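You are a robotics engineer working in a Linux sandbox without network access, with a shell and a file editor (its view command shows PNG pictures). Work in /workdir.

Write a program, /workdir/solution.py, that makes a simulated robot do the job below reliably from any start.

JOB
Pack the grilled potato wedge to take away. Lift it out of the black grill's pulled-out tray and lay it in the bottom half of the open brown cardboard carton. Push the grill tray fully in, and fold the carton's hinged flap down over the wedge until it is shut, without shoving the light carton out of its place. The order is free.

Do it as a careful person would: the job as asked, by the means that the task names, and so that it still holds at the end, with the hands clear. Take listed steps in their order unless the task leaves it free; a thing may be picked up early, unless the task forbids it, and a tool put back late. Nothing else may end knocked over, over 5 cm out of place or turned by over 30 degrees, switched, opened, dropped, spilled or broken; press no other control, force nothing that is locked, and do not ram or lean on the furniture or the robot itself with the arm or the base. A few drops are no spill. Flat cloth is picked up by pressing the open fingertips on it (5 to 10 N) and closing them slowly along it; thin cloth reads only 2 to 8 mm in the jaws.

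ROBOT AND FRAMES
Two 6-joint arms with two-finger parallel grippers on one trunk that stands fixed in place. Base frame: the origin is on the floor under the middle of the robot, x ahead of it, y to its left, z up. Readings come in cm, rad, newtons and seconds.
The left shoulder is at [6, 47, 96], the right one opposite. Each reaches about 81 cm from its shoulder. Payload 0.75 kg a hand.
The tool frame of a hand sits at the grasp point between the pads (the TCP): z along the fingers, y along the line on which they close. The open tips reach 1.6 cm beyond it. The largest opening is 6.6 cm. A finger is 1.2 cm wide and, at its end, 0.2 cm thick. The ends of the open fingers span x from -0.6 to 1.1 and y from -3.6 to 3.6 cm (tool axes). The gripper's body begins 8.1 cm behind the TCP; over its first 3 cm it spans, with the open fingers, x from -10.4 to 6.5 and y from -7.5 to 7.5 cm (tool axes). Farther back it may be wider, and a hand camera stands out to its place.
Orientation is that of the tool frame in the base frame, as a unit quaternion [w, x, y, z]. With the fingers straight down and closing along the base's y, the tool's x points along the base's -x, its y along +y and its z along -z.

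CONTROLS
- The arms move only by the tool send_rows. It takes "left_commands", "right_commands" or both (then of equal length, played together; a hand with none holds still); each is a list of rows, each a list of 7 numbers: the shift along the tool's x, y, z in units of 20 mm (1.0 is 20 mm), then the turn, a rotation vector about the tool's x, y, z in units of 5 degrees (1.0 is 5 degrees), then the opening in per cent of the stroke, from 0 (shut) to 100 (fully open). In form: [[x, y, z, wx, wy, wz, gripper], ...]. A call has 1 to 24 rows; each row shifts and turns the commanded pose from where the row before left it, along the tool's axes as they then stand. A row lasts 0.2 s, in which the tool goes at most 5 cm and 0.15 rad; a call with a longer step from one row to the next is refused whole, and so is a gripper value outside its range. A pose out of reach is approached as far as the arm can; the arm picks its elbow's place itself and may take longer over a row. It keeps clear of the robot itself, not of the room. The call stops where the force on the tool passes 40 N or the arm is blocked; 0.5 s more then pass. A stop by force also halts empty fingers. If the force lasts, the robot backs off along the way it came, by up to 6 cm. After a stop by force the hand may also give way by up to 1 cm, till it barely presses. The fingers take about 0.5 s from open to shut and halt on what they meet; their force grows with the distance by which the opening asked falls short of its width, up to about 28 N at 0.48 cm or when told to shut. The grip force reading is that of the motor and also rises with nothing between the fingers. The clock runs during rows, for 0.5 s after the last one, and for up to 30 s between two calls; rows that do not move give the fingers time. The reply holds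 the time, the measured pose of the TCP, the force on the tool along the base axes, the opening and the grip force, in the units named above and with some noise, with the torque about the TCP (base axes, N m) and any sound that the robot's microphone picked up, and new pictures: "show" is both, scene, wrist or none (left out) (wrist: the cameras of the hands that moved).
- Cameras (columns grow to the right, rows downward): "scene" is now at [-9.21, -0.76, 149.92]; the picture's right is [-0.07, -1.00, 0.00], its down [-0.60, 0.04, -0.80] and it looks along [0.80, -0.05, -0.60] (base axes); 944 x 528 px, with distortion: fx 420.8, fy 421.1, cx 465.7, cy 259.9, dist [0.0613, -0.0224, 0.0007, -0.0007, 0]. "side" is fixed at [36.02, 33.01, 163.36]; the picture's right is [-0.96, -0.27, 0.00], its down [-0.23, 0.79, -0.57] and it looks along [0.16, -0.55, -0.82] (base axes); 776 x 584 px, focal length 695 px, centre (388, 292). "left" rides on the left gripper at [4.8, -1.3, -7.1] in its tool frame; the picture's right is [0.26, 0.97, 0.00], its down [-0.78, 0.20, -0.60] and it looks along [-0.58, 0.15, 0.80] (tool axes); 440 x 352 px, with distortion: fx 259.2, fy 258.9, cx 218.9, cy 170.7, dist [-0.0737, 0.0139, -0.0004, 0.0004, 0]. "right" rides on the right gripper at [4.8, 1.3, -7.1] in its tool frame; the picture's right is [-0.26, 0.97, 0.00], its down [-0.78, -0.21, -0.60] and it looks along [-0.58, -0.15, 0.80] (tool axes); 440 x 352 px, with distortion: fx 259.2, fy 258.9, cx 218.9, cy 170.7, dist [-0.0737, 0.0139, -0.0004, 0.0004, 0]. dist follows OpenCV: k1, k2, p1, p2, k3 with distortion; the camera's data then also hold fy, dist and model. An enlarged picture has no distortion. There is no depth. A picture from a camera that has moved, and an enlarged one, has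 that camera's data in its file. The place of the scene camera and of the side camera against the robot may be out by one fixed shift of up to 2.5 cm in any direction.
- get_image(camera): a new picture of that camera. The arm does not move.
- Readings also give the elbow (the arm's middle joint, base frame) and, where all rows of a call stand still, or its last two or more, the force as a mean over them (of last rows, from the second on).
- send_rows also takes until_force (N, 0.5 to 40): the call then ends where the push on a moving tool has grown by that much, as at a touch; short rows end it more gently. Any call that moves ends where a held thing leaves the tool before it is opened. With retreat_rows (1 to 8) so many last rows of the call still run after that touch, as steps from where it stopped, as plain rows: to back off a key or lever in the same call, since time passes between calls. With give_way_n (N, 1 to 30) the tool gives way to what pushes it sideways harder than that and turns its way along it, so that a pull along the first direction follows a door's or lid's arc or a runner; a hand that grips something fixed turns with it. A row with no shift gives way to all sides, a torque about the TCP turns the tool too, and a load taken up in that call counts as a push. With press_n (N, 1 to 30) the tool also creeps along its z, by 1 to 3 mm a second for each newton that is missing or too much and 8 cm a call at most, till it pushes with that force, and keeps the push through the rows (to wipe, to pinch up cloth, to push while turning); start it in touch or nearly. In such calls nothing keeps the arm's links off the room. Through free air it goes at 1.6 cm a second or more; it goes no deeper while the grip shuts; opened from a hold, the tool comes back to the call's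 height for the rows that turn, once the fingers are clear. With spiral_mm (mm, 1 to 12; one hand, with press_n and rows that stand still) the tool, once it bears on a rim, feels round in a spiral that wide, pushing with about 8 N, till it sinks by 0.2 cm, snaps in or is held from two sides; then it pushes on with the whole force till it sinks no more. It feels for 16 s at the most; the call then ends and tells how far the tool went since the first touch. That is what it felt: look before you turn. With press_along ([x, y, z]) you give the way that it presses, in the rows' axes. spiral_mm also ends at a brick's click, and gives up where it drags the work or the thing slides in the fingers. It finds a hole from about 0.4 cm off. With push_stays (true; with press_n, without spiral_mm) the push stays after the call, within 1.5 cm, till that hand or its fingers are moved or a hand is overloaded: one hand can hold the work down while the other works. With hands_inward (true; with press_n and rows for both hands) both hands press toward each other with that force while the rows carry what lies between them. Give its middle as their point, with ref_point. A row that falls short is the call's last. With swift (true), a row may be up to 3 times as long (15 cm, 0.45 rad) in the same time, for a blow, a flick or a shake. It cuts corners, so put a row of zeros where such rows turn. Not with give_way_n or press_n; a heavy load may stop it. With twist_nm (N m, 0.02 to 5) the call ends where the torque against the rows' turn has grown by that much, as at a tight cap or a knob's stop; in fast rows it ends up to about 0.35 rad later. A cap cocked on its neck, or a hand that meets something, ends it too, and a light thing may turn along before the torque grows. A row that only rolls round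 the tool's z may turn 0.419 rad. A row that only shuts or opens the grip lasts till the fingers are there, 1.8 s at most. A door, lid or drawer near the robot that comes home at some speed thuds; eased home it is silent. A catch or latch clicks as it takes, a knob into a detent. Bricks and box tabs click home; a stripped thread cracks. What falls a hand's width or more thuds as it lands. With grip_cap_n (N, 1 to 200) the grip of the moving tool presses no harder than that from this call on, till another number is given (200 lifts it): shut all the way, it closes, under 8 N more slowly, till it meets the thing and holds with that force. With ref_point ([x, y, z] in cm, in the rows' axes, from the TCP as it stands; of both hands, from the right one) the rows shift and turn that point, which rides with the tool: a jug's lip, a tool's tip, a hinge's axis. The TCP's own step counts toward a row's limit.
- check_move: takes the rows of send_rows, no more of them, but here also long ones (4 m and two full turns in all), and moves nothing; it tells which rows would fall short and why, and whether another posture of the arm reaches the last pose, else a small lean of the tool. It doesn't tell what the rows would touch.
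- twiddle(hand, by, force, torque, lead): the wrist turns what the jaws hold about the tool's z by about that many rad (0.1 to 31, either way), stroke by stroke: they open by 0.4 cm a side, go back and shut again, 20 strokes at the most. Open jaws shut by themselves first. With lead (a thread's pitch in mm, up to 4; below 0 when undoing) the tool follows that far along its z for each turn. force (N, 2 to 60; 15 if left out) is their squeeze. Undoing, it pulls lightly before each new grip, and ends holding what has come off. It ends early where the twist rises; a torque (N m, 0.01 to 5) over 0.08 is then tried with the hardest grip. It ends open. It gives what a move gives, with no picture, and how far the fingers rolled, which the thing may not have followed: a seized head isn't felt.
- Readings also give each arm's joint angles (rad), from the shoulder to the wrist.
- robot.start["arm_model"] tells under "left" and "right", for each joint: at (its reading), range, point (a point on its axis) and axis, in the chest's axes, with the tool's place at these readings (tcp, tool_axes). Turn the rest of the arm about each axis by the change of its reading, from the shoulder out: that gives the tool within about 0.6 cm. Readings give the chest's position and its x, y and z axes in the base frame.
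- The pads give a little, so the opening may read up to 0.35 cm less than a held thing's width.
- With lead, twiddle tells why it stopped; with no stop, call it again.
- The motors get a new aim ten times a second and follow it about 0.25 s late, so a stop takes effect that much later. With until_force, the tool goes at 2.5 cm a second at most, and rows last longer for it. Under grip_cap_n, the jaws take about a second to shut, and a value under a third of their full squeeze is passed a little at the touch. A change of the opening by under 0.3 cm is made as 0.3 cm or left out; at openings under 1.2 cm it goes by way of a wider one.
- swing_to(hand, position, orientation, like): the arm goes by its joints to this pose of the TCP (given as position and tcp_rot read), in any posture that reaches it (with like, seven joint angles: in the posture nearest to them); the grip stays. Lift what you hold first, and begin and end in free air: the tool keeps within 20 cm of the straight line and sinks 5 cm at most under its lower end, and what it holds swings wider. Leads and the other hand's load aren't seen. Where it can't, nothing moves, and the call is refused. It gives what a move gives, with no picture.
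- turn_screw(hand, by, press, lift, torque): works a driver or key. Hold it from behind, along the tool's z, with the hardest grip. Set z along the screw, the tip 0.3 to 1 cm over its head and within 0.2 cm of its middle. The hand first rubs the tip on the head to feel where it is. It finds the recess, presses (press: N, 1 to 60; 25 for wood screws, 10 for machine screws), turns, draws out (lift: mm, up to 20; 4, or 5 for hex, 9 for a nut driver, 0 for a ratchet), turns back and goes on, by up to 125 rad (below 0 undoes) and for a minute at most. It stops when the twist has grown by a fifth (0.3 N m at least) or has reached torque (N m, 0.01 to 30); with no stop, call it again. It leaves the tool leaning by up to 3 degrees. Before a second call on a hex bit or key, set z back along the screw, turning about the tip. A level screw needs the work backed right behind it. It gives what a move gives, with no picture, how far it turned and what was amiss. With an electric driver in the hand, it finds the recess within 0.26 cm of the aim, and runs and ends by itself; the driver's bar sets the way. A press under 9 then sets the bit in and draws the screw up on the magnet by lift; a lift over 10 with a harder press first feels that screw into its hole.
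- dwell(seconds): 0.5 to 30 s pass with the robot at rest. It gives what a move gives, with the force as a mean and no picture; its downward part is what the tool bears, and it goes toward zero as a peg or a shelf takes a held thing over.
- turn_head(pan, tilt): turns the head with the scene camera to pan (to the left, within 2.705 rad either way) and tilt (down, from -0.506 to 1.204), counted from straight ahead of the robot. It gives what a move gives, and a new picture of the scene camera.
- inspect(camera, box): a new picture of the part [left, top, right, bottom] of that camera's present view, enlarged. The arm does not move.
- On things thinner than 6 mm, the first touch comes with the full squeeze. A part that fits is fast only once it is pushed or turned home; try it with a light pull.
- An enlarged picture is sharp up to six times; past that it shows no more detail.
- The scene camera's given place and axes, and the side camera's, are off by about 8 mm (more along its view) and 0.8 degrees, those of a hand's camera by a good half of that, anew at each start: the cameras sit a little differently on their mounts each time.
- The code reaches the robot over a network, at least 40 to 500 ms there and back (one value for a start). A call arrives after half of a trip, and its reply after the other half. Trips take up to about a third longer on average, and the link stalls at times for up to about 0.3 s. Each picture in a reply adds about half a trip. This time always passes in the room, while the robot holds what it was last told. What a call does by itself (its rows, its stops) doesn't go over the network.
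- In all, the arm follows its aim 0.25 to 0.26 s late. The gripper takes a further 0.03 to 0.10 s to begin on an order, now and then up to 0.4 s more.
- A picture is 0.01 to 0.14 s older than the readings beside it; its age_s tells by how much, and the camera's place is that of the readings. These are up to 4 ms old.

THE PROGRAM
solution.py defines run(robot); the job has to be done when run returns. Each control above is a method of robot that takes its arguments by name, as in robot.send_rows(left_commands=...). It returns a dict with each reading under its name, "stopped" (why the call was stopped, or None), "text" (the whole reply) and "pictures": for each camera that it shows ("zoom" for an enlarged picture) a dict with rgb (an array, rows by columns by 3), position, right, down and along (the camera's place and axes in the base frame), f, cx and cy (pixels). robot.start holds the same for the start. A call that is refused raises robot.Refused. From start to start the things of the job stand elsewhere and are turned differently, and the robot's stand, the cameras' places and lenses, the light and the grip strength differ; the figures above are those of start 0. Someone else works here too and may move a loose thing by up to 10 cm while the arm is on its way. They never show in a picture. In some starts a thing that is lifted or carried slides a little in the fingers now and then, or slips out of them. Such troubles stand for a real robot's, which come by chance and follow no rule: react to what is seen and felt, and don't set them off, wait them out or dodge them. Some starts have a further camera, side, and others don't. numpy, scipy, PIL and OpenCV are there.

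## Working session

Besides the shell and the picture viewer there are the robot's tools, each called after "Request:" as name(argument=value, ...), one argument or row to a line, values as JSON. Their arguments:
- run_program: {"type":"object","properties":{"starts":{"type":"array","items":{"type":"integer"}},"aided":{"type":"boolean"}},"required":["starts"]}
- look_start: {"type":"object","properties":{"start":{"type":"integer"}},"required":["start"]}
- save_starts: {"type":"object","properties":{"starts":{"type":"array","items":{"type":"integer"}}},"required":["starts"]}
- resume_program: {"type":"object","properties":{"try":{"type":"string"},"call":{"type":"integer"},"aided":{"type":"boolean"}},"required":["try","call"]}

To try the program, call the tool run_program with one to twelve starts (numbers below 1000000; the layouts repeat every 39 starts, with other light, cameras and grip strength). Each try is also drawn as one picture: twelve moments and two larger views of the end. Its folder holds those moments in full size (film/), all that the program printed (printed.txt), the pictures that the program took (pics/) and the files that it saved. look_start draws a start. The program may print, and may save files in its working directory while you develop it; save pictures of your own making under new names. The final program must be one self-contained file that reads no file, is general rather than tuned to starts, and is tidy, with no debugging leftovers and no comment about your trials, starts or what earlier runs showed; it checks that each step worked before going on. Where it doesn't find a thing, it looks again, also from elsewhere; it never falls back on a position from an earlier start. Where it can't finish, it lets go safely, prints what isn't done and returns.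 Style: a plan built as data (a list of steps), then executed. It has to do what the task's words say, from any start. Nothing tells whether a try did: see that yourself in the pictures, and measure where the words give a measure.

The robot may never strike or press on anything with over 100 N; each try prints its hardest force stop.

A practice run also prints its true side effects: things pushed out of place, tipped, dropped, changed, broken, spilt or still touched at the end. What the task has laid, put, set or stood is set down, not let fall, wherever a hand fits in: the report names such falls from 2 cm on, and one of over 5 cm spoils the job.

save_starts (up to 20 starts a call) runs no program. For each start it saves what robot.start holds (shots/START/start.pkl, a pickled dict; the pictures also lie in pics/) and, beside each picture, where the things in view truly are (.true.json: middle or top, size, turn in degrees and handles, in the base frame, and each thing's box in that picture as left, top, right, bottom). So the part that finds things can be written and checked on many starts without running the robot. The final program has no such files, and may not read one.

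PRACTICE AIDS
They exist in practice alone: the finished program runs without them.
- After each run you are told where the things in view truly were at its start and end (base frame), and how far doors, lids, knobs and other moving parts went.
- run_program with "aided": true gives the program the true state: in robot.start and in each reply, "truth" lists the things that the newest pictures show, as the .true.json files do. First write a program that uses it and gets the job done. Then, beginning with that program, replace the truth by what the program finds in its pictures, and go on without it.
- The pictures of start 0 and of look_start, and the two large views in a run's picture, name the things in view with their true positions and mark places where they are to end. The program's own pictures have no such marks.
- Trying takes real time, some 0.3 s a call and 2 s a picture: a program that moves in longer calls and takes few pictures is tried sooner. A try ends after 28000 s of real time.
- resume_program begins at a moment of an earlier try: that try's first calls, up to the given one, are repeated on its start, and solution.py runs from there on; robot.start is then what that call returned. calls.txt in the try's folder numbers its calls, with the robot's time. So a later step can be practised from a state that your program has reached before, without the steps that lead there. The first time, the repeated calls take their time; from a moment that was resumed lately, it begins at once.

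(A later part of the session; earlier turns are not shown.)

```bash
cd /workdir; cat src/c_arm.py; cat src/d_plan.py
```

```text
# ---------------------------------------------------------------------------------------- the arms

UPPER_ARM, FOREARM, HAND = 30.59, 30.0, 19.97
SHOULDER = np.array([6.0, 47.0, 0.0])
STROKE = 6.6
TIP = np.array([0.3, 0.0, 1.6])
EASY_REACH, FULL_REACH = 56.5, 59.3

# Spheres that fill a finger (x, y beyond the pad, z, radius) and the rest of the hand.
FINGER = np.array([[0.0, 0.15, 1.3, 0.3], [0.6, 0.15, 1.3, 0.3], [-0.2, 0.45, 0.4, 0.5], [0.7, 0.45, 0.4, 0.5],
                   [-0.4, 0.7, -0.6, 0.7], [0.8, 0.7, -0.6, 0.7], [-0.6, 0.95, -1.8, 0.95], [0.9, 0.95, -1.8, 0.95],
                   [-1.0, 1.2, -3.2, 1.2], [1.1, 1.2, -3.2, 1.2], [-1.5, 1.4, -4.7, 1.5], [1.5, 1.4, -4.7, 1.5],
                   [0.0, 1.2, -6.4, 1.9]])
BODY = np.array([[x, y, -8.5, 1.8] for x in (-1.3, 1.3) for y in (-6.1, -3.1, 0, 3.1, 6.1)]
                + [[3.2, 0, -10, 2], [-5.5, 0, -11.2, 2.4], [-9.2, -0.8, -11.2, 2.9], [-9.2, 0.8, -11.2, 2.9],
                   [-1.4, 0, -11.8, 3], [0, 0, -14.5, 3.2], [0, 0, -17.3, 3.4], [0, 0, -20, 3.9]])
HAND_CAMERA = np.array([5.1, -1.3, -8.2, 1.7])


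def joint_angles(wrist, frame):
    """Waist, shoulder, elbow, forearm roll, wrist pitch and wrist spin; wrist counts from the shoulder."""
    span = np.clip(length(wrist), 5, UPPER_ARM + FOREARM - 0.01)
    waist = bearing(wrist)
    shoulder = (np.arccos(wrist[..., 2] / length(wrist))
                - np.arccos((UPPER_ARM ** 2 + span ** 2 - FOREARM ** 2) / (2 * UPPER_ARM * span)))
    elbow = np.arccos((span ** 2 - UPPER_ARM ** 2 - FOREARM ** 2) / (2 * UPPER_ARM * FOREARM))
    hand = about(Y, -shoulder - elbow) @ about(Z, -waist) @ frame
    return np.stack([waist, shoulder, elbow, np.arctan2(hand[..., 1, 2], hand[..., 0, 2]),
                     np.arccos(np.clip(hand[..., 2, 2], -1, 1)), np.arctan2(hand[..., 2, 1], -hand[..., 2, 0])], -1)


def linkage(angles):
    """Elbow, wrist and TCP, counted from the shoulder, and the tool's axes."""
    upper = about(Z, angles[..., 0]) @ about(Y, angles[..., 1])
    fore = upper @ about(Y, angles[..., 2])
    frame = fore @ about(Z, angles[..., 3]) @ about(Y, angles[..., 4]) @ about(Z, angles[..., 5])
    elbow = UPPER_ARM * upper[..., 2]
    wrist = elbow + FOREARM * fore[..., 2]
    return elbow, wrist, wrist + HAND * frame[..., 2], frame


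def friction_lead(angles, way):
    """How far each joint's aim must run ahead, given the way that it last moved."""
    lead = way * np.array([0.003, 0.007, 0.009, 0.003, 0.004, 0.003])
    if way[1] < 0:
        lead[1] = -0.0008 * max(length(linkage(angles)[1][:2]) - 11, 5)
    return lead


class Arm:
    """One arm, moved in world poses. Offset, twist and mount are what it has learnt of its own errors."""

    def __init__(self, robot, side):
        self.robot, self.side = robot, side
        self.sign = 1 if side == "left" else -1
        self.anchor = np.array(robot.start["chest position"], float) + SHOULDER * [1, self.sign, 1]
        self.offset, self.twist, self.mount = np.zeros(3), np.eye(3), np.zeros(3)
        self.aligned = False
        self.note(robot.start)
        self.opening = STROKE
        self.grip_cap = 200
        self.reset_aim()

    def note(self, reply):
        w, x, y, z = reply[f"{self.side}_tcp_rot"]
        self.read_place = np.array(reply[f"{self.side}_position"], float)
        self.read_frame = Rotation.from_quat([x, y, z, w]).as_matrix()
        self.read_angles = joint_angles(self.read_place - HAND * self.read_frame[:, 2] - self.anchor, self.read_frame)
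        self.width = reply[f"{self.side}_width"]

    def reset_aim(self):
        self.aim = (self.read_place, self.read_frame)
        self.goal, self.way, self.trim = self.read_angles, np.zeros(6), np.zeros(6)

    @property
    def shoulder(self):
        return self.anchor + self.offset

    @property
    def place(self):
        return self.read_place + self.offset

    @property
    def frame(self):
        return self.twist @ self.read_frame

    @property
    def tip(self):
        return self.place + self.frame @ TIP

    @property
    def pose(self):
        return self.unwound(pose_of(self.place, self.frame))

    @property
    def holding(self):
        return self.opening == 0 and 0.5 < self.width < 2.8

    def wrists(self, poses):
        return poses[..., :3] - HAND * frames(poses)[..., 2] @ self.twist - self.shoulder

    def angles(self, poses):
        return joint_angles(self.wrists(poses), self.twist.T @ frames(poses))

    def unwound(self, poses):
        """The same poses, with the yaw that the wrist reaches without passing its end stop."""
        poses = np.array(poses, float)
        centre = bearing(self.wrists(poses))
        poses[..., 3] = centre + wrap(poses[..., 3] - centre)
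        return poses

    def drawn_in(self, poses, limit=EASY_REACH + 1):
        """The poses, moved level toward the shoulder where the wrist would lie beyond the limit."""
        wrist = self.wrists(poses)
        out = length(wrist[..., :2])
        excess = np.maximum(out - np.sqrt(np.maximum(limit ** 2 - wrist[..., 2] ** 2, 1)), 0)
        return shifted(poses, -excess[..., None] * heading(bearing(wrist)))

    def strain(self, poses):
        """A cost for postures near the arm's limits; infinite beyond them."""
        span = length(self.wrists(poses))
        _, _, _, roll, pitch, spin = np.moveaxis(np.abs(self.angles(poses)), -1, 0)
        nearness = np.stack([(span - EASY_REACH) / (FULL_REACH - EASY_REACH), (20 - span) / 6, (roll - 1.3) / 0.9,
                             (pitch - 1.95) / 0.18, (0.5 - pitch) / 0.3, (spin - 2.6) / 0.3], -1)
        return np.where(nearness.max(-1) > 1, np.inf, 2 * (np.maximum(nearness, 0) ** 2).sum(-1))

    def spheres(self, poses, opening):
        """Centres and radii of the spheres that fill the fingers, the hand and the forearm at each pose."""
        fingers = np.r_[FINGER + [0, opening / 2, 0, 0], (FINGER + [0, opening / 2, 0, 0]) * [1, -1, 1, 1]]
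        hand = np.r_[fingers, BODY, [HAND_CAMERA * [1, self.sign, 1, 1]]]
        centres = poses[:, None, :3] + hand[:, :3] @ np.swapaxes(frames(poses), 1, 2)
        elbow, wrist, _, _ = linkage(self.angles(poses))
        forearm = self.shoulder + wrist[:, None] + np.linspace(0.13, 0.65, 5)[:, None] * (elbow - wrist)[:, None]
        return np.concatenate([centres, forearm], 1), np.r_[hand[:, 3], [3.6] * 5]

    def crowding(self, poses, opening, boxes, load=(), wider=1.0):
        """For each pose: 0 where every box has its margin, 1 where something touches, more where it cuts in."""
        centres, radii = self.spheres(poses, opening)
        low = np.arange(len(radii)) < 2 * len(FINGER)
        low &= radii < 1
        if len(load):
            carried = poses[:, None, :3] + load @ np.swapaxes(frames(poses), 1, 2)
            centres = np.concatenate([centres, carried], 1)
            radii, low = np.r_[radii, [Wedge.HALF_HEIGHT] * len(load)], np.r_[low, [True] * len(load)]
        worst = np.zeros(len(poses))
        for box in boxes:
            gaps = box.distance(centres) - radii
            gaps = gaps[:, ~low] if box.ground else gaps
            worst = np.maximum(worst, 1 - gaps.min(1) / (box.margin * wider))
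        return worst

    def shadows(self, margin):
        """Convex shapes round the whole arm as it stands, for telling what it hides in a picture."""
        centres, radii = self.spheres(self.pose[None], self.width)
        elbow, wrist, _, _ = linkage(self.read_angles)
        ball = choices(*[(-1, 0, 1)] * 3).T
        ball = ball[length(ball) > 0]
        ball /= length(ball)[:, None]
        links = [self.shoulder + np.r_[a + ball * (4.5 + margin), b + ball * (4.5 + margin)]
                 for a, b in ((0 * elbow, elbow), (elbow, wrist))]
        return [centre + ball * (radius + margin) for centre, radius in zip(centres[0], radii)] + links

    def send(self, rows, show="none"):
        reply = self.robot.send_rows(**{f"{self.side}_commands": rows}, show=show, grip_cap_n=self.grip_cap)
        self.note(reply)
        if reply["stopped"]:
            self.reset_aim()
            raise Setback(f"the {self.side} arm was stopped: {reply['stopped']}")
        return reply

    def rest(self, count, show="none"):
        return self.send([[0.0] * 6 + [100 * self.opening / STROKE]] * count, show)

    def rows_to(self, angles):
        """The rows that take the aim to these joint angles, allowing for friction."""
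        moving = np.abs(angles - self.goal) > 3e-4
        self.way = np.where(moving, np.sign(angles - self.goal), self.way)
        self.goal = angles
        _, _, place, frame = linkage(angles + friction_lead(angles, self.way) + self.trim)
        place = place + self.anchor
        shift, swing = place - self.aim[0], Rotation.from_matrix(self.aim[1].T @ frame).as_rotvec()
        count = int(max(length(shift) / 4.5, length(swing) / 0.14)) + 1
        rows = [[*((self.aim[1] @ turn(swing * k / count)).T @ shift / count / 2),
                 *(np.degrees(swing) / count / 5), 100 * self.opening / STROKE] for k in range(count)]
        self.aim = (place, frame)
        return np.array(rows).tolist()

    def follow(self, poses, learn=True):
        """Moves through the poses, a row each. In free air, what is left over trims later aims."""
        if np.isinf(self.strain(poses[-1:])).any() and length(self.wrists(poses[-1])) > FULL_REACH + 0.8:
            raise Setback(f"a pose lies beyond the {self.side} arm's reach")
        self.goal = self.read_angles if learn else self.goal
        rows = [row for angles in self.angles(poses) for row in self.rows_to(angles)]
        for first in range(0, len(rows), 24):
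            self.send(rows[first:first + 24])
        if learn:
            self.trim = np.clip(self.trim + 0.7 * wrap(self.goal - self.read_angles), -0.03, 0.03)

    def glide(self, pose, step=1.0, stride=2.5):
        """A straight, careful move in short calls that ends close to the pose."""
        for stop in between(self.pose, self.unwound(pose), stride, 0.3):
            self.follow(between(self.pose, stop, step))
        self.settle(pose)

    def settle(self, pose, within=0.25):
        for _ in range(3):
            if length(self.place - pose[:3]) > within:
                self.follow(pose[None])

    def feel(self, pose, direction, free, limit, step=0.25):
        """Creeps on from a pose until something halts the hand; returns how far it got, or None.

        A halt counts only past the free distance. The aim is left where the hand barely presses.
        """
        start, reached = self.place, [0.0]
        for ahead in np.arange(1, round(limit / step) + 4) * step:
            self.follow(shifted(pose, direction * ahead)[None], learn=False)
            reached.append((self.place - start) @ direction)
            if len(reached) > 3 and reached[-1] - reached[-4] < 0.8 * step:
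                if reached[-1] >= free or ahead - reached[-1] > 1.3:
                    self.follow(shifted(pose, direction * reached[-1])[None], learn=False)
                    return reached[-1]
        return None

    def grip(self, opening, cap=200):
        self.opening, self.grip_cap = opening, cap
        self.rest(6 if cap < 8 else 2)

    def view(self):
        """A picture of the hand's camera, which is given in the tool frame."""
        picture = Picture(self.rest(1, show="wrist")["pictures"][self.side])
        picture.origin = (picture.origin - self.read_place) @ self.read_frame + self.mount
        picture.axes = self.read_frame.T @ picture.axes
        return picture

    def look(self):
        """A picture of the hand's camera, which is placed in the world."""
        picture = self.view()
        picture.origin = self.place + self.frame @ picture.origin
        picture.axes = self.frame @ picture.axes
        picture.hide(self.shadows(0.4)[:2 * len(FINGER)])
        return picture

    def travel(self, pose, boxes, top, load=()):
        """Goes up, across and down to a pose, no higher than it takes to keep clear."""
        start, end = self.pose, self.unwound(pose)
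        limit = max(EASY_REACH + 1, length(self.wrists(np.array([start, end]))).max())
        routes = []
        for height in np.r_[np.arange(min(start[2], end[2]), top, 1.5), top]:
            corners = [start] + [shifted(p, Z * max(height - p[2], 0)) for p in (start, end)] + [end]
            legs = [self.drawn_in(between(a, b, 2.0), limit) for a, b in zip(corners, corners[1:])
                    if length(a - b) > 0.01]
            path = np.concatenate(legs or [end[None]])
            crowd = self.crowding(path, max(self.opening, self.width), boxes, load, wider=1.7)
            awkward = np.isinf(self.strain(path)).sum()
            routes.append((20 * crowd.max() ** 2 + (crowd ** 2).sum() + 0.1 * height + 0.5 * awkward, len(routes), legs))
        for leg in min(routes)[2]:
            for part in np.array_split(leg, len(leg) // 12 + 1):
                self.follow(part)
        self.settle(end)


# --------------------------------------------------------------------------------- choosing poses

GRIP_FORCE = 4.0


@dataclass(frozen=True)
class Move:
    """A chosen hand pose with the way up from it; crowding is as Arm.crowding gives it."""
    pose: np.ndarray
    back: np.ndarray
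    opening: float
    crowding: float
    cost: float

    def backed(self, arm, distance):
        limit = max(EASY_REACH + 1, length(arm.wrists(self.pose)))
        return arm.drawn_in(shifted(self.pose, self.back * distance), limit)


def price(arm, poses, backs, costs, opening, boxes, load=(), keep=500, distances=(3, 6, 9, 13)):
    """Adds strain and crowding, at each pose and on the way up from it, to the costs of the likeliest poses."""
    costs, crowd = costs + arm.strain(poses), np.full(len(poses), np.inf)
    live = np.flatnonzero(np.isfinite(costs))
    if len(live):
        crowd[live] = arm.crowding(poses[live], opening, boxes, load)
        live = live[np.argsort(costs[live] + 12 * crowd[live] ** 2)[:keep]]
        limit = np.maximum(EASY_REACH + 1, length(arm.wrists(poses[live])))
        for distance in distances:
            raised = arm.drawn_in(shifted(poses[live], backs[live] * distance), limit)
            crowd[live] = np.maximum(crowd[live], arm.crowding(raised, opening, boxes, load))
            costs[live] += np.minimum(arm.strain(raised), 10) / 4
    total = np.full(len(poses), np.inf)
    total[live] = costs[live] + 12 * crowd[live] ** 2
    return total, crowd


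def cheapest(poses, backs, opening, costs, crowd):
    best = costs.argmin()
    return Move(poses[best], backs[best], opening, crowd[best], costs[best])


def wedge_load(pitch, shift=0.0):
    """Points along a wedge in the tool frame, as a hand holds it that took it at this pitch."""
    along = np.array([-np.cos(pitch), 0, np.sin(pitch)])
    up = np.array([-np.sin(pitch), 0, -np.cos(pitch)])
    return TIP + Wedge.HALF_HEIGHT * up + (np.linspace(-2.8, 2.8, 5) - shift)[:, None] * along


def plan_laying(arm, carton, boxes, load, pitch, changes=(0.0,)):
    """The best pose for setting a load down on the carton's floor."""
    yaw, change, roll, spot = choices(np.radians(np.arange(0, 360, 15)), changes, (-0.2, 0, 0.2), range(9))
    aside = np.where(spot > 0, 1.4, 0)[:, None] * heading(carton.yaw + spot * np.pi / 4)
    poses = arm.unwound(poses_at(carton.base + aside, yaw, pitch + change, roll, load.mean(0)))
    frame = frames(poses)
    lowest = np.minimum((load @ frame[:, 2, :, None])[..., 0].min(1) - Wedge.HALF_HEIGHT,
                        frame[:, 2] @ TIP - 0.4 * np.abs(frame[:, 2, 0]) - np.abs(frame[:, 2, 1]))
    poses[:, 2] = carton.base[2] + Carton.THICKNESS - lowest
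    costs = 6 * np.abs(change) + 5 * np.abs(roll) + 0.4 * (spot > 0) + 0.1 * np.abs(arm.angles(poses)[:, 5])
    backs = np.tile(Z, (len(poses), 1))
    return cheapest(poses, backs, 3.0, *price(arm, poses, backs, costs, 3.0, boxes, load, keep=150))


def plan_grasp(arm, wedge, boxes, pitch_costs):
    """The best pose for closing the fingers across the wedge; pitch_costs maps each pitch to a further cost."""
    flip, skew, pitch, roll, shift = choices((0, np.pi), (-0.35, 0, 0.35), pitch_costs, (-0.3, -0.15, 0, 0.15, 0.3),
                                             (-1.4, -0.7, 0, 0.7, 1.4))
    yaw = wedge.yaw + flip
    moves = []
    for opening, price_of_opening in ((4.8, 0), (3.4, 0.8)):
        spot = wedge.foot + shift[:, None] * heading(yaw) + (opening / 2 * np.abs(np.sin(roll)))[:, None] * Z
        poses = arm.unwound(poses_at(spot, yaw + skew, pitch, roll, TIP))
        costs = (price_of_opening + 5 * np.abs(skew) + 30 * roll ** 2 + 3 * np.abs(roll) + 2 * pitch ** 2
                 + 0.8 * shift ** 2 + 0.2 * np.abs(arm.angles(poses)[:, 5]) + [pitch_costs[p] for p in pitch])
        backs = -frames(poses)[..., 2]
        costs, crowd = price(arm, poses, backs, costs, opening, boxes, keep=200)
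        best = costs.argmin()
        moves.append((cheapest(poses, backs, opening, costs, crowd), pitch[best], shift[best]))
    return min(moves, key=lambda move: move[0].cost)


def plan_view(arm, target, boxes, distance):
    """A pose from which the hand's camera sees the target clear of the fingers."""
    swing, pitch = choices(np.linspace(-1, 1, 9), np.linspace(-0.3, 0.6, 7))
    sight = np.array([4.8, -1.3 * arm.sign, -7.1]) + distance * np.array([-0.36, 0.12 * arm.sign, 0.925])
    poses = arm.unwound(poses_at(target, bearing(target - arm.shoulder) + swing, pitch, 0 * pitch, sight))
    costs = (np.abs(swing) + 2 * np.abs(pitch) + 3 * arm.strain(poses)
             + 30 * arm.crowding(poses, STROKE, boxes, wider=2.5) ** 2)
    if np.isinf(costs.min()):
        raise Setback(f"the {arm.side} hand cannot get a view of the place")
    return poses[costs.argmin()]
```

```bash
cd /workdir; cat src/e_job.py; cat dev/x2.py; cat dev/spy.py; cat dev/build.py
```

```text
# ------------------------------------------------------------------------- what the robot knows

WORKTOP_AIM = np.array([42.0, -12.0, 80.0])
HEAD_SWEEP = ((0, 0), (0.35, -0.1), (-0.35, -0.1), (0, -0.3))
BENCH_FRONT, BENCH_TOP = 17.5, -12.7


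class Job:
    """The robot, and the things as they were last seen."""

    def __init__(self, robot):
        self.robot = robot
        self.arms = [Arm(robot, "right"), Arm(robot, "left")]
        self.scene = Picture(robot.start["pictures"]["scene"])
        self.carton = self.grill = self.table = None
        self.carrier, self.load, self.pitch = self.arms[0], (), 0.0

    @property
    def top(self):
        """A height for the TCP that clears everything on the worktop."""
        return self.table + 27

    def fixtures(self):
        bench = self.arms[0].shoulder * [0, 0, 1] + self.arms[0].offset * [1, 1, 0]
        return [Box.spanning(self.table * Z, np.eye(3), (0, -100, -10), (100, 100, 0), 1.5, ground=True),
                Box.spanning(bench, np.eye(3), (-40, -62, BENCH_TOP - 5), (BENCH_FRONT, 62, BENCH_TOP), 2.0),
                *self.grill.body_boxes()]

    def obstacles(self):
        return self.fixtures() + self.grill.tray_boxes() + self.carton.boxes()

    def travel(self, arm, pose):
        """Takes one arm to a pose, with the other out of its way."""
        for other in self.arms:
            if other is not arm:
                self.park(other)
        arm.travel(pose, self.obstacles(), self.top, self.load if arm.holding else ())

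    def park(self, arm):
        pose = np.r_[arm.shoulder + [29, 2 * arm.sign - 5, 20], 0, 0.9, 0]
        if length(arm.place - pose[:3]) < 3:
            return
        if self.grill is None:
            arm.follow(between(arm.pose, pose, 3))
        else:
            arm.travel(pose, self.obstacles(), self.top, self.load if arm.holding else ())

    def seen(self, data):
        picture = Picture(data)
        for arm in self.arms:
            picture.hide(arm.shadows(1.5 if arm.aligned else 4))
        return picture

    def aim_head(self, pan, tilt):
        sight = WORKTOP_AIM - self.scene.origin
        reply = self.robot.turn_head(pan=float(bearing(sight) + pan),
                                     tilt=float(min(np.arctan2(-sight[2], length(sight[:2])) + tilt, 1.2)))
        self.scene = self.seen(reply["pictures"]["scene"])

    def look(self, centre, half_width):
        """An enlarged picture of the scene camera round a point."""
        size = np.array(self.scene.hidden.shape[::-1])
        half = size * min(half_width * self.scene.scale(centre) / size[0], 0.5)
        middle = np.clip(self.scene.project(centre), half, size - half)
        box = [int(edge) for edge in (*(middle - half), *(middle + half))]
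        return self.seen(self.robot.inspect(camera="scene", box=box)["pictures"]["zoom"])

    def carton_stays(self):
        """Looks whether the carton still stands as last seen, and keeps what it sees if so."""
        picture = self.look(self.carton.middle, 30)
        fit = fit_carton(picture, self.carton, np.zeros(8), [1, 1, 0.1, 0.1, 0.2] + [1e-4] * 3, picture.origin)
        stays = fit.overlap > 0.8 and fit.carton.differs(self.carton) < 1.2
        if stays and fit.good:
            self.carton = fit.carton
        return stays

    def find_carton(self):
        """Finds the carton anew, wherever it stands and however far it is open."""
        flaps = np.radians([0, 25, 55, 85, 110, 140])
        for sweep in HEAD_SWEEP:
            self.aim_head(*sweep)
            table = WORKTOP_AIM[2] if self.table is None else self.table
            for pixels in tan_patches(self.scene, self.scene.tan > TAN)[:3]:
                middle = self.scene.cast(pixels.mean(0), table + 5)
                if len(pixels) < 50 * self.scene.scale(middle) ** 2 or length(middle - WORKTOP_AIM) > 55:
                    continue
                fit = search_carton(self.look(middle, 30), middle - 5 * Z, flaps, 3 if self.table is None else 0.1)
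                if fit.good:
                    self.carton = fit.carton
                    self.table = fit.carton.base[2] if self.table is None else self.table
                    return
            for arm in self.arms:
                self.park(arm)
        raise Setback("the carton is not to be seen")

    def update_carton(self):
        """Returns whether the carton has moved, having found it again if so."""
        moved = not self.carton_stays()
        if moved:
            self.find_carton()
        return moved

    def find_grill(self):
        for sweep in HEAD_SWEEP:
            self.aim_head(*sweep)
            rough, _ = locate_grill(self.scene, self.table)
            picture = self.look(rough.at(0, 0, 4), 42)
            grill, quality = locate_grill(picture, self.table, rough)
            out, clearness = tray_travel(picture, grill)
            if quality > 0.45 and clearness > 0.08:
                self.grill = replace(grill, out=out)
                return
        raise Setback("the grill and its tray are not to be seen")

    def wedge_in(self, picture):
        """The loose wedge in a picture, in the tray or on the worktop, else None."""
        size = int(1.2 * picture.scale(self.carton.middle).clip(1, 40)) | 1
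        carton = cv2.dilate(np.uint8(picture.cover(self.carton.hulls())), np.ones((size, size), np.uint8)) > 0
        found = []
        for pixels in tan_patches(picture, (picture.tan > 0.21) & ~carton):
            tan, yellow = (np.median(image[pixels[:, 1], pixels[:, 0]]) for image in (picture.tan, picture.yellow))
            floor = self.table + Grill.TRAY_FLOOR
            in_tray = self.grill.in_tray(picture.cast(pixels.mean(0), floor + Wedge.HALF_HEIGHT))
            wedge = measure_wedge(picture, pixels, floor if in_tray else self.table)
            if wedge and 0.25 < tan < 0.5 and (in_tray or yellow > 32 and self.grill.local(wedge.foot)[0] < 3):
                found.append((in_tray, yellow, len(found), wedge))
        return max(found)[-1] if found else None

    def find_wedge(self):
        """Looks with the scene camera, then with a hand's camera from above."""
        places = [self.grill.at(-9, left, Grill.TRAY_FLOOR) for left in (0, 22, -10, 45)]
        for place in places[:2]:
            wedge = self.wedge_in(self.look(place, 36))
            if wedge:
                return wedge
        for place in places:
            arm = min(self.arms, key=lambda arm: length(arm.shoulder - place))
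            arm.grip(STROKE)
            self.travel(arm, plan_view(arm, place, self.obstacles(), 32))
            wedge = self.wedge_in(arm.look()) or self.wedge_in(self.look(place, 36))
            if wedge:
                return wedge
        raise Setback("the wedge is not to be seen")

    def align(self, arm):
        """Learns where the hand truly is and how it is turned, from its view of the carton."""
        for distance in (33, 38, 29, 35):
            if arm.aligned:
                return
            arm.grip(STROKE)
            self.travel(arm, plan_view(arm, self.carton.middle, self.obstacles(), distance))
            if self.update_carton():
                continue
            fit = sight_carton(arm.look(), self.carton, arm.place, 1.5 if self.arms[0].aligned else 2.5)
            error = self.carton.base - fit.carton.base
            if fit.good and length(arm.offset + error) < 6.5 and length(fit.twist) < 0.25:
                arm.offset, arm.twist, arm.aligned = arm.offset + error, turn(fit.twist) @ arm.twist, True
                for other in self.arms:
                    other.offset = other.offset if other.aligned else arm.offset
        if not arm.aligned:
            raise Setback(f"the {arm.side} hand's camera does not show the carton where the scene camera does")


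# --------------------------------------------------------------------------------------- the steps

def clear_view(job):
    """Opens and parks both hands, and lets each camera find its place from the fingers."""
    for arm in job.arms:
        arm.grip(STROKE)
        job.park(arm)
        offset, quality = finger_offset(arm.view(), arm.width / 2)
        if quality > 0.5:
            arm.mount = arm.mount + offset


def survey(job):
    job.find_carton()
    job.find_grill()
    job.align(job.arms[0])


def approach_wedge(job, arm, wedge, grasp):
    """Comes down over the wedge, looking on the way. Returns the corrected grasp, or None if the wedge is off."""
    for distance in (11, 5.5, 2.8):
        if distance > 10:
            arm.grip(STROKE)
            job.travel(arm, grasp.backed(arm, distance))
        else:
            arm.glide(grasp.backed(arm, distance))
        seen = job.wedge_in(arm.look())
        if seen is None:
            return None
        along = heading(seen.yaw)
        slack = max(Wedge.LENGTH - seen.seen - 0.3, 0) / 2
        error = seen.foot - wedge.foot
        error -= along * np.clip(error @ along, -slack, slack)
        swing = wrap(2 * (seen.yaw - wedge.yaw)) / 2
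        if length(error) > 2 or abs(swing) > 0.3:
            return None
        wedge = replace(wedge, foot=wedge.foot + error)
        grasp = replace(grasp, pose=shifted(grasp.pose, error))
        if arm.opening != grasp.opening:
            arm.grip(grasp.opening)
    return grasp


def pick_up_wedge(job):
    arm = job.carrier
    if arm.holding:
        return
    job.update_carton()
    wedge = job.find_wedge()
    boxes = job.obstacles()
    pitch_costs = {pitch: min(plan_laying(arm, job.carton, boxes, wedge_load(pitch), pitch, (-0.2, 0, 0.2)).cost, 30)
                   for pitch in np.arange(-0.6, 0.8, 0.15)}
    grasp, job.pitch, shift = plan_grasp(arm, wedge, boxes, pitch_costs)
    if grasp.crowding > 1:
        raise Setback("there is no room for the fingers round the wedge")
    grasp = approach_wedge(job, arm, wedge, grasp)
    if grasp is None:
        raise Setback("the wedge is no longer where it was seen")
    above = shifted(grasp.pose, 1.5 * Z)
    arm.glide(above)
    if arm.feel(above, -Z, 0.3, 3) is None:
        raise Setback("the fingertips did not meet what the wedge lies on")
    arm.grip(0, GRIP_FORCE)
    job.load = wedge_load(job.pitch, shift)
    arm.glide(shifted(arm.pose, 1.5 * Z))
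    arm.glide(grasp.backed(arm, 5))


def wedge_held(job):
    return job.carrier.holding


def lay_wedge(job):
    arm = job.carrier
    job.update_carton()
    laying = plan_laying(arm, job.carton, job.obstacles(), job.load, job.pitch, (-0.35, -0.2, -0.1, 0, 0.1, 0.2, 0.35))
    if laying.crowding > 1:
        raise Setback("there is no room for the hand in the carton")
    job.travel(arm, laying.backed(arm, 7))
    if not job.carton_stays():
        raise Setback("the carton is no longer where it was seen")
    above = shifted(laying.pose, 1.4 * Z)
    arm.glide(above)
    arm.feel(above, -Z, 0.3, 2.4)
    if not arm.holding:
        raise Setback("the wedge has left the fingers")
    arm.glide(shifted(arm.pose, 0.2 * Z))
    arm.grip(laying.opening)
    arm.glide(shifted(arm.pose, 2 * Z))
    arm.glide(laying.backed(arm, 7))


def push_tray(job):
    arm, grill = job.arms[0], job.grill
    boxes = job.fixtures() + job.carton.boxes()
    options = []
    for left, first, last in choices((0, -6, 6), (-0.15, 0, 0.15, 0.3), (0.3, 0.45)).T:
        tips = np.array([grill.at(-Grill.TRAY_LIP - back, left, 1.3) for back in (grill.out + 3.2, 3)])
        start, end = arm.unwound(poses_at(tips, np.full(2, grill.yaw), np.array([first, last]), np.zeros(2), TIP))
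        path = np.r_[between(shifted(start, 8 * Z), start, 2), between(start, shifted(end, 2.5 * grill.axes[:, 0]), 2)]
        cost = 12 * arm.crowding(path, 0, boxes).max() ** 2 + arm.strain(path).max()
        options.append((cost + 0.05 * abs(left) + last - first, len(options), start, end))
    _, _, start, end = min(options)
    arm.grip(0, 10)
    job.travel(arm, shifted(start, 6 * Z))
    arm.glide(start)
    arm.follow(between(start, end, 0.8), learn=False)
    job.pushed = arm.feel(end, grill.axes[:, 0], 1.0, 6, step=0.2)
    job.grill = replace(grill, out=0.0)
    arm.glide(shifted(end, 2 * Z))
import sys;sys.path.insert(0,'/workdir/dev')
from spy import *
from prog import *
def run(robot):
    job=prog.Job(Spy(robot));arm=job.arms[0]
    try:
        prog.clear_view(job);prog.survey(job)
        for press,cap in((0.3,5),(0.0,5),(0.5,4),(0.3,6),(0.3,3)):
            t=TRUTH['potato wedge'];w=job.wedge_in(arm.look()) or job.find_wedge()
            grasp,pitch,shift=prog.plan_grasp(arm,w,job.obstacles(),{0.0:0})
            g=prog.approach_wedge(job,arm,w,grasp)
            if g is None:print('no');continue
            above=shifted(g.pose,1.5*Z);arm.glide(above);start=arm.place;reached=[0]
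            for k in range(1,14):
                arm.follow(shifted(above,-Z*k*.25)[None],learn=False);reached.append(start[2]-arm.place[2])
                if k*.25-reached[-1]>0.12 and reached[-1]-reached[-2]<0.1:break
            over=k*.25-reached[-1]
            if press>over:arm.follow(shifted(above,-Z*(reached[-1]+press))[None],learn=False)
            if press==0:arm.way[:]=0;arm.follow(shifted(above,-Z*(reached[-1]))[None],learn=False)
            z0=arm.place[2];arm.grip(0,cap);out=[(round(arm.place[2]-z0,2),arm.width)]
            floor=arm.pose;arm.glide(shifted(floor,1.8*Z));P=arm.pose;out.append((round(arm.read_place[2]-TRUTH['potato wedge']['centre'][2],2),arm.width))
            try:
                for k in range(3):
                    for d in(-2*X,2*Y,-2*Y,0*X):arm.follow(between(arm.pose,shifted(P,d),2))
                    out.append((round(arm.read_place[2]-TRUTH['potato wedge']['centre'][2],2),arm.width))
                arm.glide(shifted(floor,0.2*Z))
            except Setback as e:out.append('LOST')
            print(press,cap,round(over,2),' '.join(f'{o[0]:.2f}/{o[1]}' if o!='LOST' else o for o in out),TRUTH['potato wedge'].get('tilt'),TRUTH['potato wedge']['size'])
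            arm.grip(4.8);arm.glide(shifted(floor,8*Z))
    except Exception:log(traceback.format_exc());print('failed',traceback.format_exc()[-300:])
"""dev harness: wraps robot and prog functions to log to log.txt / log.pkl"""
import sys,pickle,time,traceback,functools,dataclasses
sys.path.insert(0,'/workdir/dev')
import numpy as np, prog
np.set_printoptions(precision=2,suppress=True,linewidth=220)
LOG=open('log.txt','w');TRUTH={};CALLS=[0]
def log(*a):print(*a,file=LOG,flush=True)
class Spy:
    def __init__(s,robot):
        s._r=robot;s.start=robot.start;s.Refused=robot.Refused;s.last={};s.note('start',robot.start,{})
    def note(s,name,r,kw):
        extra=[l for l in r['text'].split('\n') if not l.startswith(('left_','right_','chest','head','clock','right joints','left joints')) and l.strip()] if name=='send_rows' else []
        for t in r.get('truth',[]) or []:TRUTH['floor' if 'top' in t else t['name']]=t
        st=[]
        for n,k in(('potato wedge','centre'),('floor','top'),('floor','yaw'),('burger box lid','now'),('grill tray','now')):
            if n in TRUTH and s.last.get((n,k))!=TRUTH[n][k]:s.last[n,k]=TRUTH[n][k];st.append(f'{n[-5:]}.{k}={TRUTH[n][k]}')
        h='left' if 'left_commands' in kw else 'right'
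        if name=='send_rows':log(f'  #{CALLS[0]} {r["clock"]} {h[0]} n{len(kw[h+"_commands"])}',np.array(r[h+'_position']),'F',np.array(r[h+'_ft_force']).round(),'w',r[h+'_width'],r[h+'_grip_force'],r['stopped'] or '',extra or '',*st)
        else:log(f'  #{CALLS[0]} {name}',*st)
    def __getattr__(s,name):
        f=getattr(s._r,name)
        def g(**kw):
            r=f(**kw);CALLS[0]+=1;s.note(name,r,kw);return r
        return g
def short(v):
    if dataclasses.is_dataclass(v):return type(v).__name__+'('+', '.join(short(getattr(v,f.name)) for f in dataclasses.fields(v))+')'
    if isinstance(v,(tuple,list)):return '('+', '.join(short(x) for x in v)+')'
    if isinstance(v,(float,np.floating)):return f'{v:.2f}'
    return str(v)
def trace(owner,*names):
    for name in names:
        def mk(f,name):
            @functools.wraps(f)
            def g(*a,**k):
                t=time.process_time()
                try:r=f(*a,**k)
                except Exception as e:log('!',name,repr(e));raise
                log('>',name,short(r),f'[{time.process_time()-t:.1f}s]');return r
            return g
        if hasattr(owner,name):setattr(owner,name,mk(getattr(owner,name),name))
trace(prog,'finger_offset','search_carton','sight_carton','locate_grill','tray_travel','plan_grasp','plan_view','approach_wedge','plan_folding','plan_sweep')
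trace(prog.Job,'carton_stays','wedge_in','wedge_on_floor');trace(prog.Arm,'feel')
import sys
parts=['a_base.py','b_vision.py','c_arm.py','d_plan.py','e_job.py']
src=''.join(open('/workdir/src/'+f).read() for f in parts)
import os
if os.path.exists('/workdir/src/f_run.py'):src+=open('/workdir/src/f_run.py').read()
open('/workdir/dev/prog.py','w').write(src)
if len(sys.argv)>1 and sys.argv[1]=='final':open('/workdir/solution.py','w').write(src)
elif len(sys.argv)>1:open('/workdir/solution.py','w').write(open('/workdir/dev/'+sys.argv[1]).read())
```

```bash
cd /workdir; for s in 5 3; do echo == $s; tail -32 runs/009_start$s/log.txt | cut -c1-220; done
```

```text
== 5
  #26 34.8 r n2 [ 43.37 -39.46  90.76] F [ 3. -0.  7.] w 4.8 0.1  
  #27 35.8 r n2 [ 43.09 -39.18  88.87] F [4. 1. 7.] w 4.8 0.1  
  #28 36.6 r n1 [ 43.07 -39.18  88.83] F [ 3. -0.  6.] w 4.8 0.1  
> wedge_in Wedge([ 43.   -38.93  82.14], -3.14, 6.42) [0.0s]
  #29 37.6 r n2 [ 43.19 -39.27  87.48] F [3. 1. 7.] w 4.8 0.0  
  #30 38.6 r n2 [ 43.28 -39.26  86.2 ] F [4. 1. 6.] w 4.8 0.1  
  #31 39.3 r n1 [ 43.21 -39.27  86.13] F [4. 1. 6.] w 4.8 0.1  
> wedge_in Wedge([ 43.04 -38.96  82.14], -3.14, 6.42) [0.0s]
> approach_wedge Move([ 43.3  -38.97  83.74  -0.01   0.     0.  ], [-0. -0.  1.], 4.80, 0.00, 0.04) [0.2s]
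  #32 40.4 r n2 [ 43.12 -39.29  84.78] F [ 3. -1.  6.] w 4.8 0.0  
  #33 41.1 r n1 [ 43.17 -39.29  84.59] F [4. 0. 7.] w 4.8 0.1  
  #34 41.9 r n1 [ 43.12 -39.31  84.32] F [4. 0. 6.] w 4.8 0.0  
  #35 42.7 r n1 [ 43.06 -39.33  84.11] F [2. 1. 6.] w 4.8 0.1  
  #36 43.4 r n1 [ 43.08 -39.34  83.87] F [4. 1. 6.] w 4.8 0.2  
  #37 44.2 r n1 [ 43.12 -39.33  83.69] F [2. 1. 8.] w 4.8 0.0  
  #38 45.0 r n1 [ 43.27 -39.29  83.66] F [ 1. -0. 13.] w 4.77 0.1   wedge.centre=[43.4, -39.1, 82.7]  tray.now=16.86
  #39 49.3 r n6 [ 43.28 -38.8   83.63] F [-2.  3. 11.] w 1.63 4.4   wedge.centre=[43.5, -38.6, 82.7]  tray.now=16.83
  #40 51.1 r n2 [ 43.32 -38.74  85.49] F [2. 1. 1.] w 0.0 8.8 stopped in row 2 (right hand): the held thing left the tool; the commanded pose is now the measured one ['stopped in row 2 (right hand): the held thing left t
Traceback (most recent call last):
  File "solution.py", line 21, in run
    floor=arm.pose;arm.glide(shifted(floor,1.8*Z));P=arm.pose;out.append((round(arm.read_place[2]-TRUTH['potato wedge']['centre'][2],2),arm.width))
                   ~~~~~~~~~^^^^^^^^^^^^^^^^^^^^^^
  File "/workdir/dev/prog.py", line 757, in glide
    self.follow(between(self.pose, stop, step))
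    ~~~~~~~~~~~^^^^^^^^^^^^^^^^^^^^^^^^^^^^^^^^
  File "/workdir/dev/prog.py", line 750, in follow
    self.send(rows[first:first + 24])
    ~~~~~~~~~^^^^^^^^^^^^^^^^^^^^^^^^
  File "/workdir/dev/prog.py", line 723, in send
    raise Setback(f"the {self.side} arm was stopped: {reply['stopped']}")
prog.Setback: the right arm was stopped: stopped in row 2 (right hand): the held thing left the tool; the commanded pose is now the measured one

== 3
  #25 42.7 r n3 [ 36.17 -35.61  90.51] F [0. 2. 6.] w 4.8 0.0  
  #26 43.8 r n2 [ 35.89 -36.15  88.76] F [0. 2. 7.] w 4.8 0.0  
  #27 44.8 r n1 [ 35.87 -36.17  88.72] F [1. 2. 7.] w 4.8 0.1  
> wedge_in Wedge([ 37.49 -34.99  80.71], -2.58, 6.36) [0.0s]
  #28 46.1 r n2 [ 35.87 -35.99  87.33] F [ 2. -0.  7.] w 4.8 0.0  
  #29 47.3 r n2 [ 35.84 -35.74  85.95] F [2. 0. 7.] w 4.8 0.1  
  #30 48.2 r n1 [ 35.82 -35.73  85.9 ] F [ 2. -1.  7.] w 4.8 0.0  
> wedge_in Wedge([ 37.57 -34.78  80.71], -2.56, 6.30) [0.0s]
> approach_wedge Move([ 37.75 -34.7   82.31   0.47   0.     0.  ], [-0. -0.  1.], 4.80, 0.00, 0.01) [0.2s]
  #31 49.5 r n2 [ 35.99 -35.65  84.68] F [ 2. -1.  8.] w 4.8 0.0  
  #32 50.5 r n1 [ 35.85 -35.46  84.36] F [1. 2. 7.] w 4.8 0.1  
  #33 51.5 r n1 [ 35.8  -35.46  84.13] F [2. 2. 6.] w 4.8 0.1  
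  #34 52.4 r n1 [ 35.82 -35.47  83.83] F [-0.  0.  7.] w 4.8 0.0  
  #35 53.4 r n1 [ 35.81 -35.45  83.67] F [1. 2. 8.] w 4.8 0.3  
  #36 54.3 r n1 [ 35.92 -35.47  83.66] F [-0.  0. 13.] w 4.8 0.1   wedge.centre=[36.0, -35.5, 82.7]  tray.now=16.91
  #37 55.3 r n1 [ 35.97 -35.45  83.65] F [-0.  1. 16.] w 4.8 0.1   wedge.centre=[36.1, -35.5, 82.7]  tray.now=16.83
  #38 60.9 r n6 [ 36.06 -35.29  83.65] F [ 1.  0. 15.] w 1.73 3.3   wedge.centre=[36.2, -35.3, 82.7]  tray.now=16.69
  #39 62.8 r n2 [ 35.9  -35.08  85.22] F [-6. -2. -2.] w 0.02 0.1 stopped in row 2 (right hand): the held thing left the tool; the commanded pose is now the measured one ['stopped in row 2 (right hand): the held thing le
Traceback (most recent call last):
  File "solution.py", line 21, in run
    floor=arm.pose;arm.glide(shifted(floor,1.8*Z));P=arm.pose;out.append((round(arm.read_place[2]-TRUTH['potato wedge']['centre'][2],2),arm.width))
                   ~~~~~~~~~^^^^^^^^^^^^^^^^^^^^^^
  File "/workdir/dev/prog.py", line 757, in glide
    self.follow(between(self.pose, stop, step))
    ~~~~~~~~~~~^^^^^^^^^^^^^^^^^^^^^^^^^^^^^^^^
  File "/workdir/dev/prog.py", line 750, in follow
    self.send(rows[first:first + 24])
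    ~~~~~~~~~^^^^^^^^^^^^^^^^^^^^^^^^
  File "/workdir/dev/prog.py", line 723, in send
    raise Setback(f"the {self.side} arm was stopped: {reply['stopped']}")
prog.Setback: the right arm was stopped: stopped in row 2 (right hand): the held thing left the tool; the commanded pose is now the measured one
```

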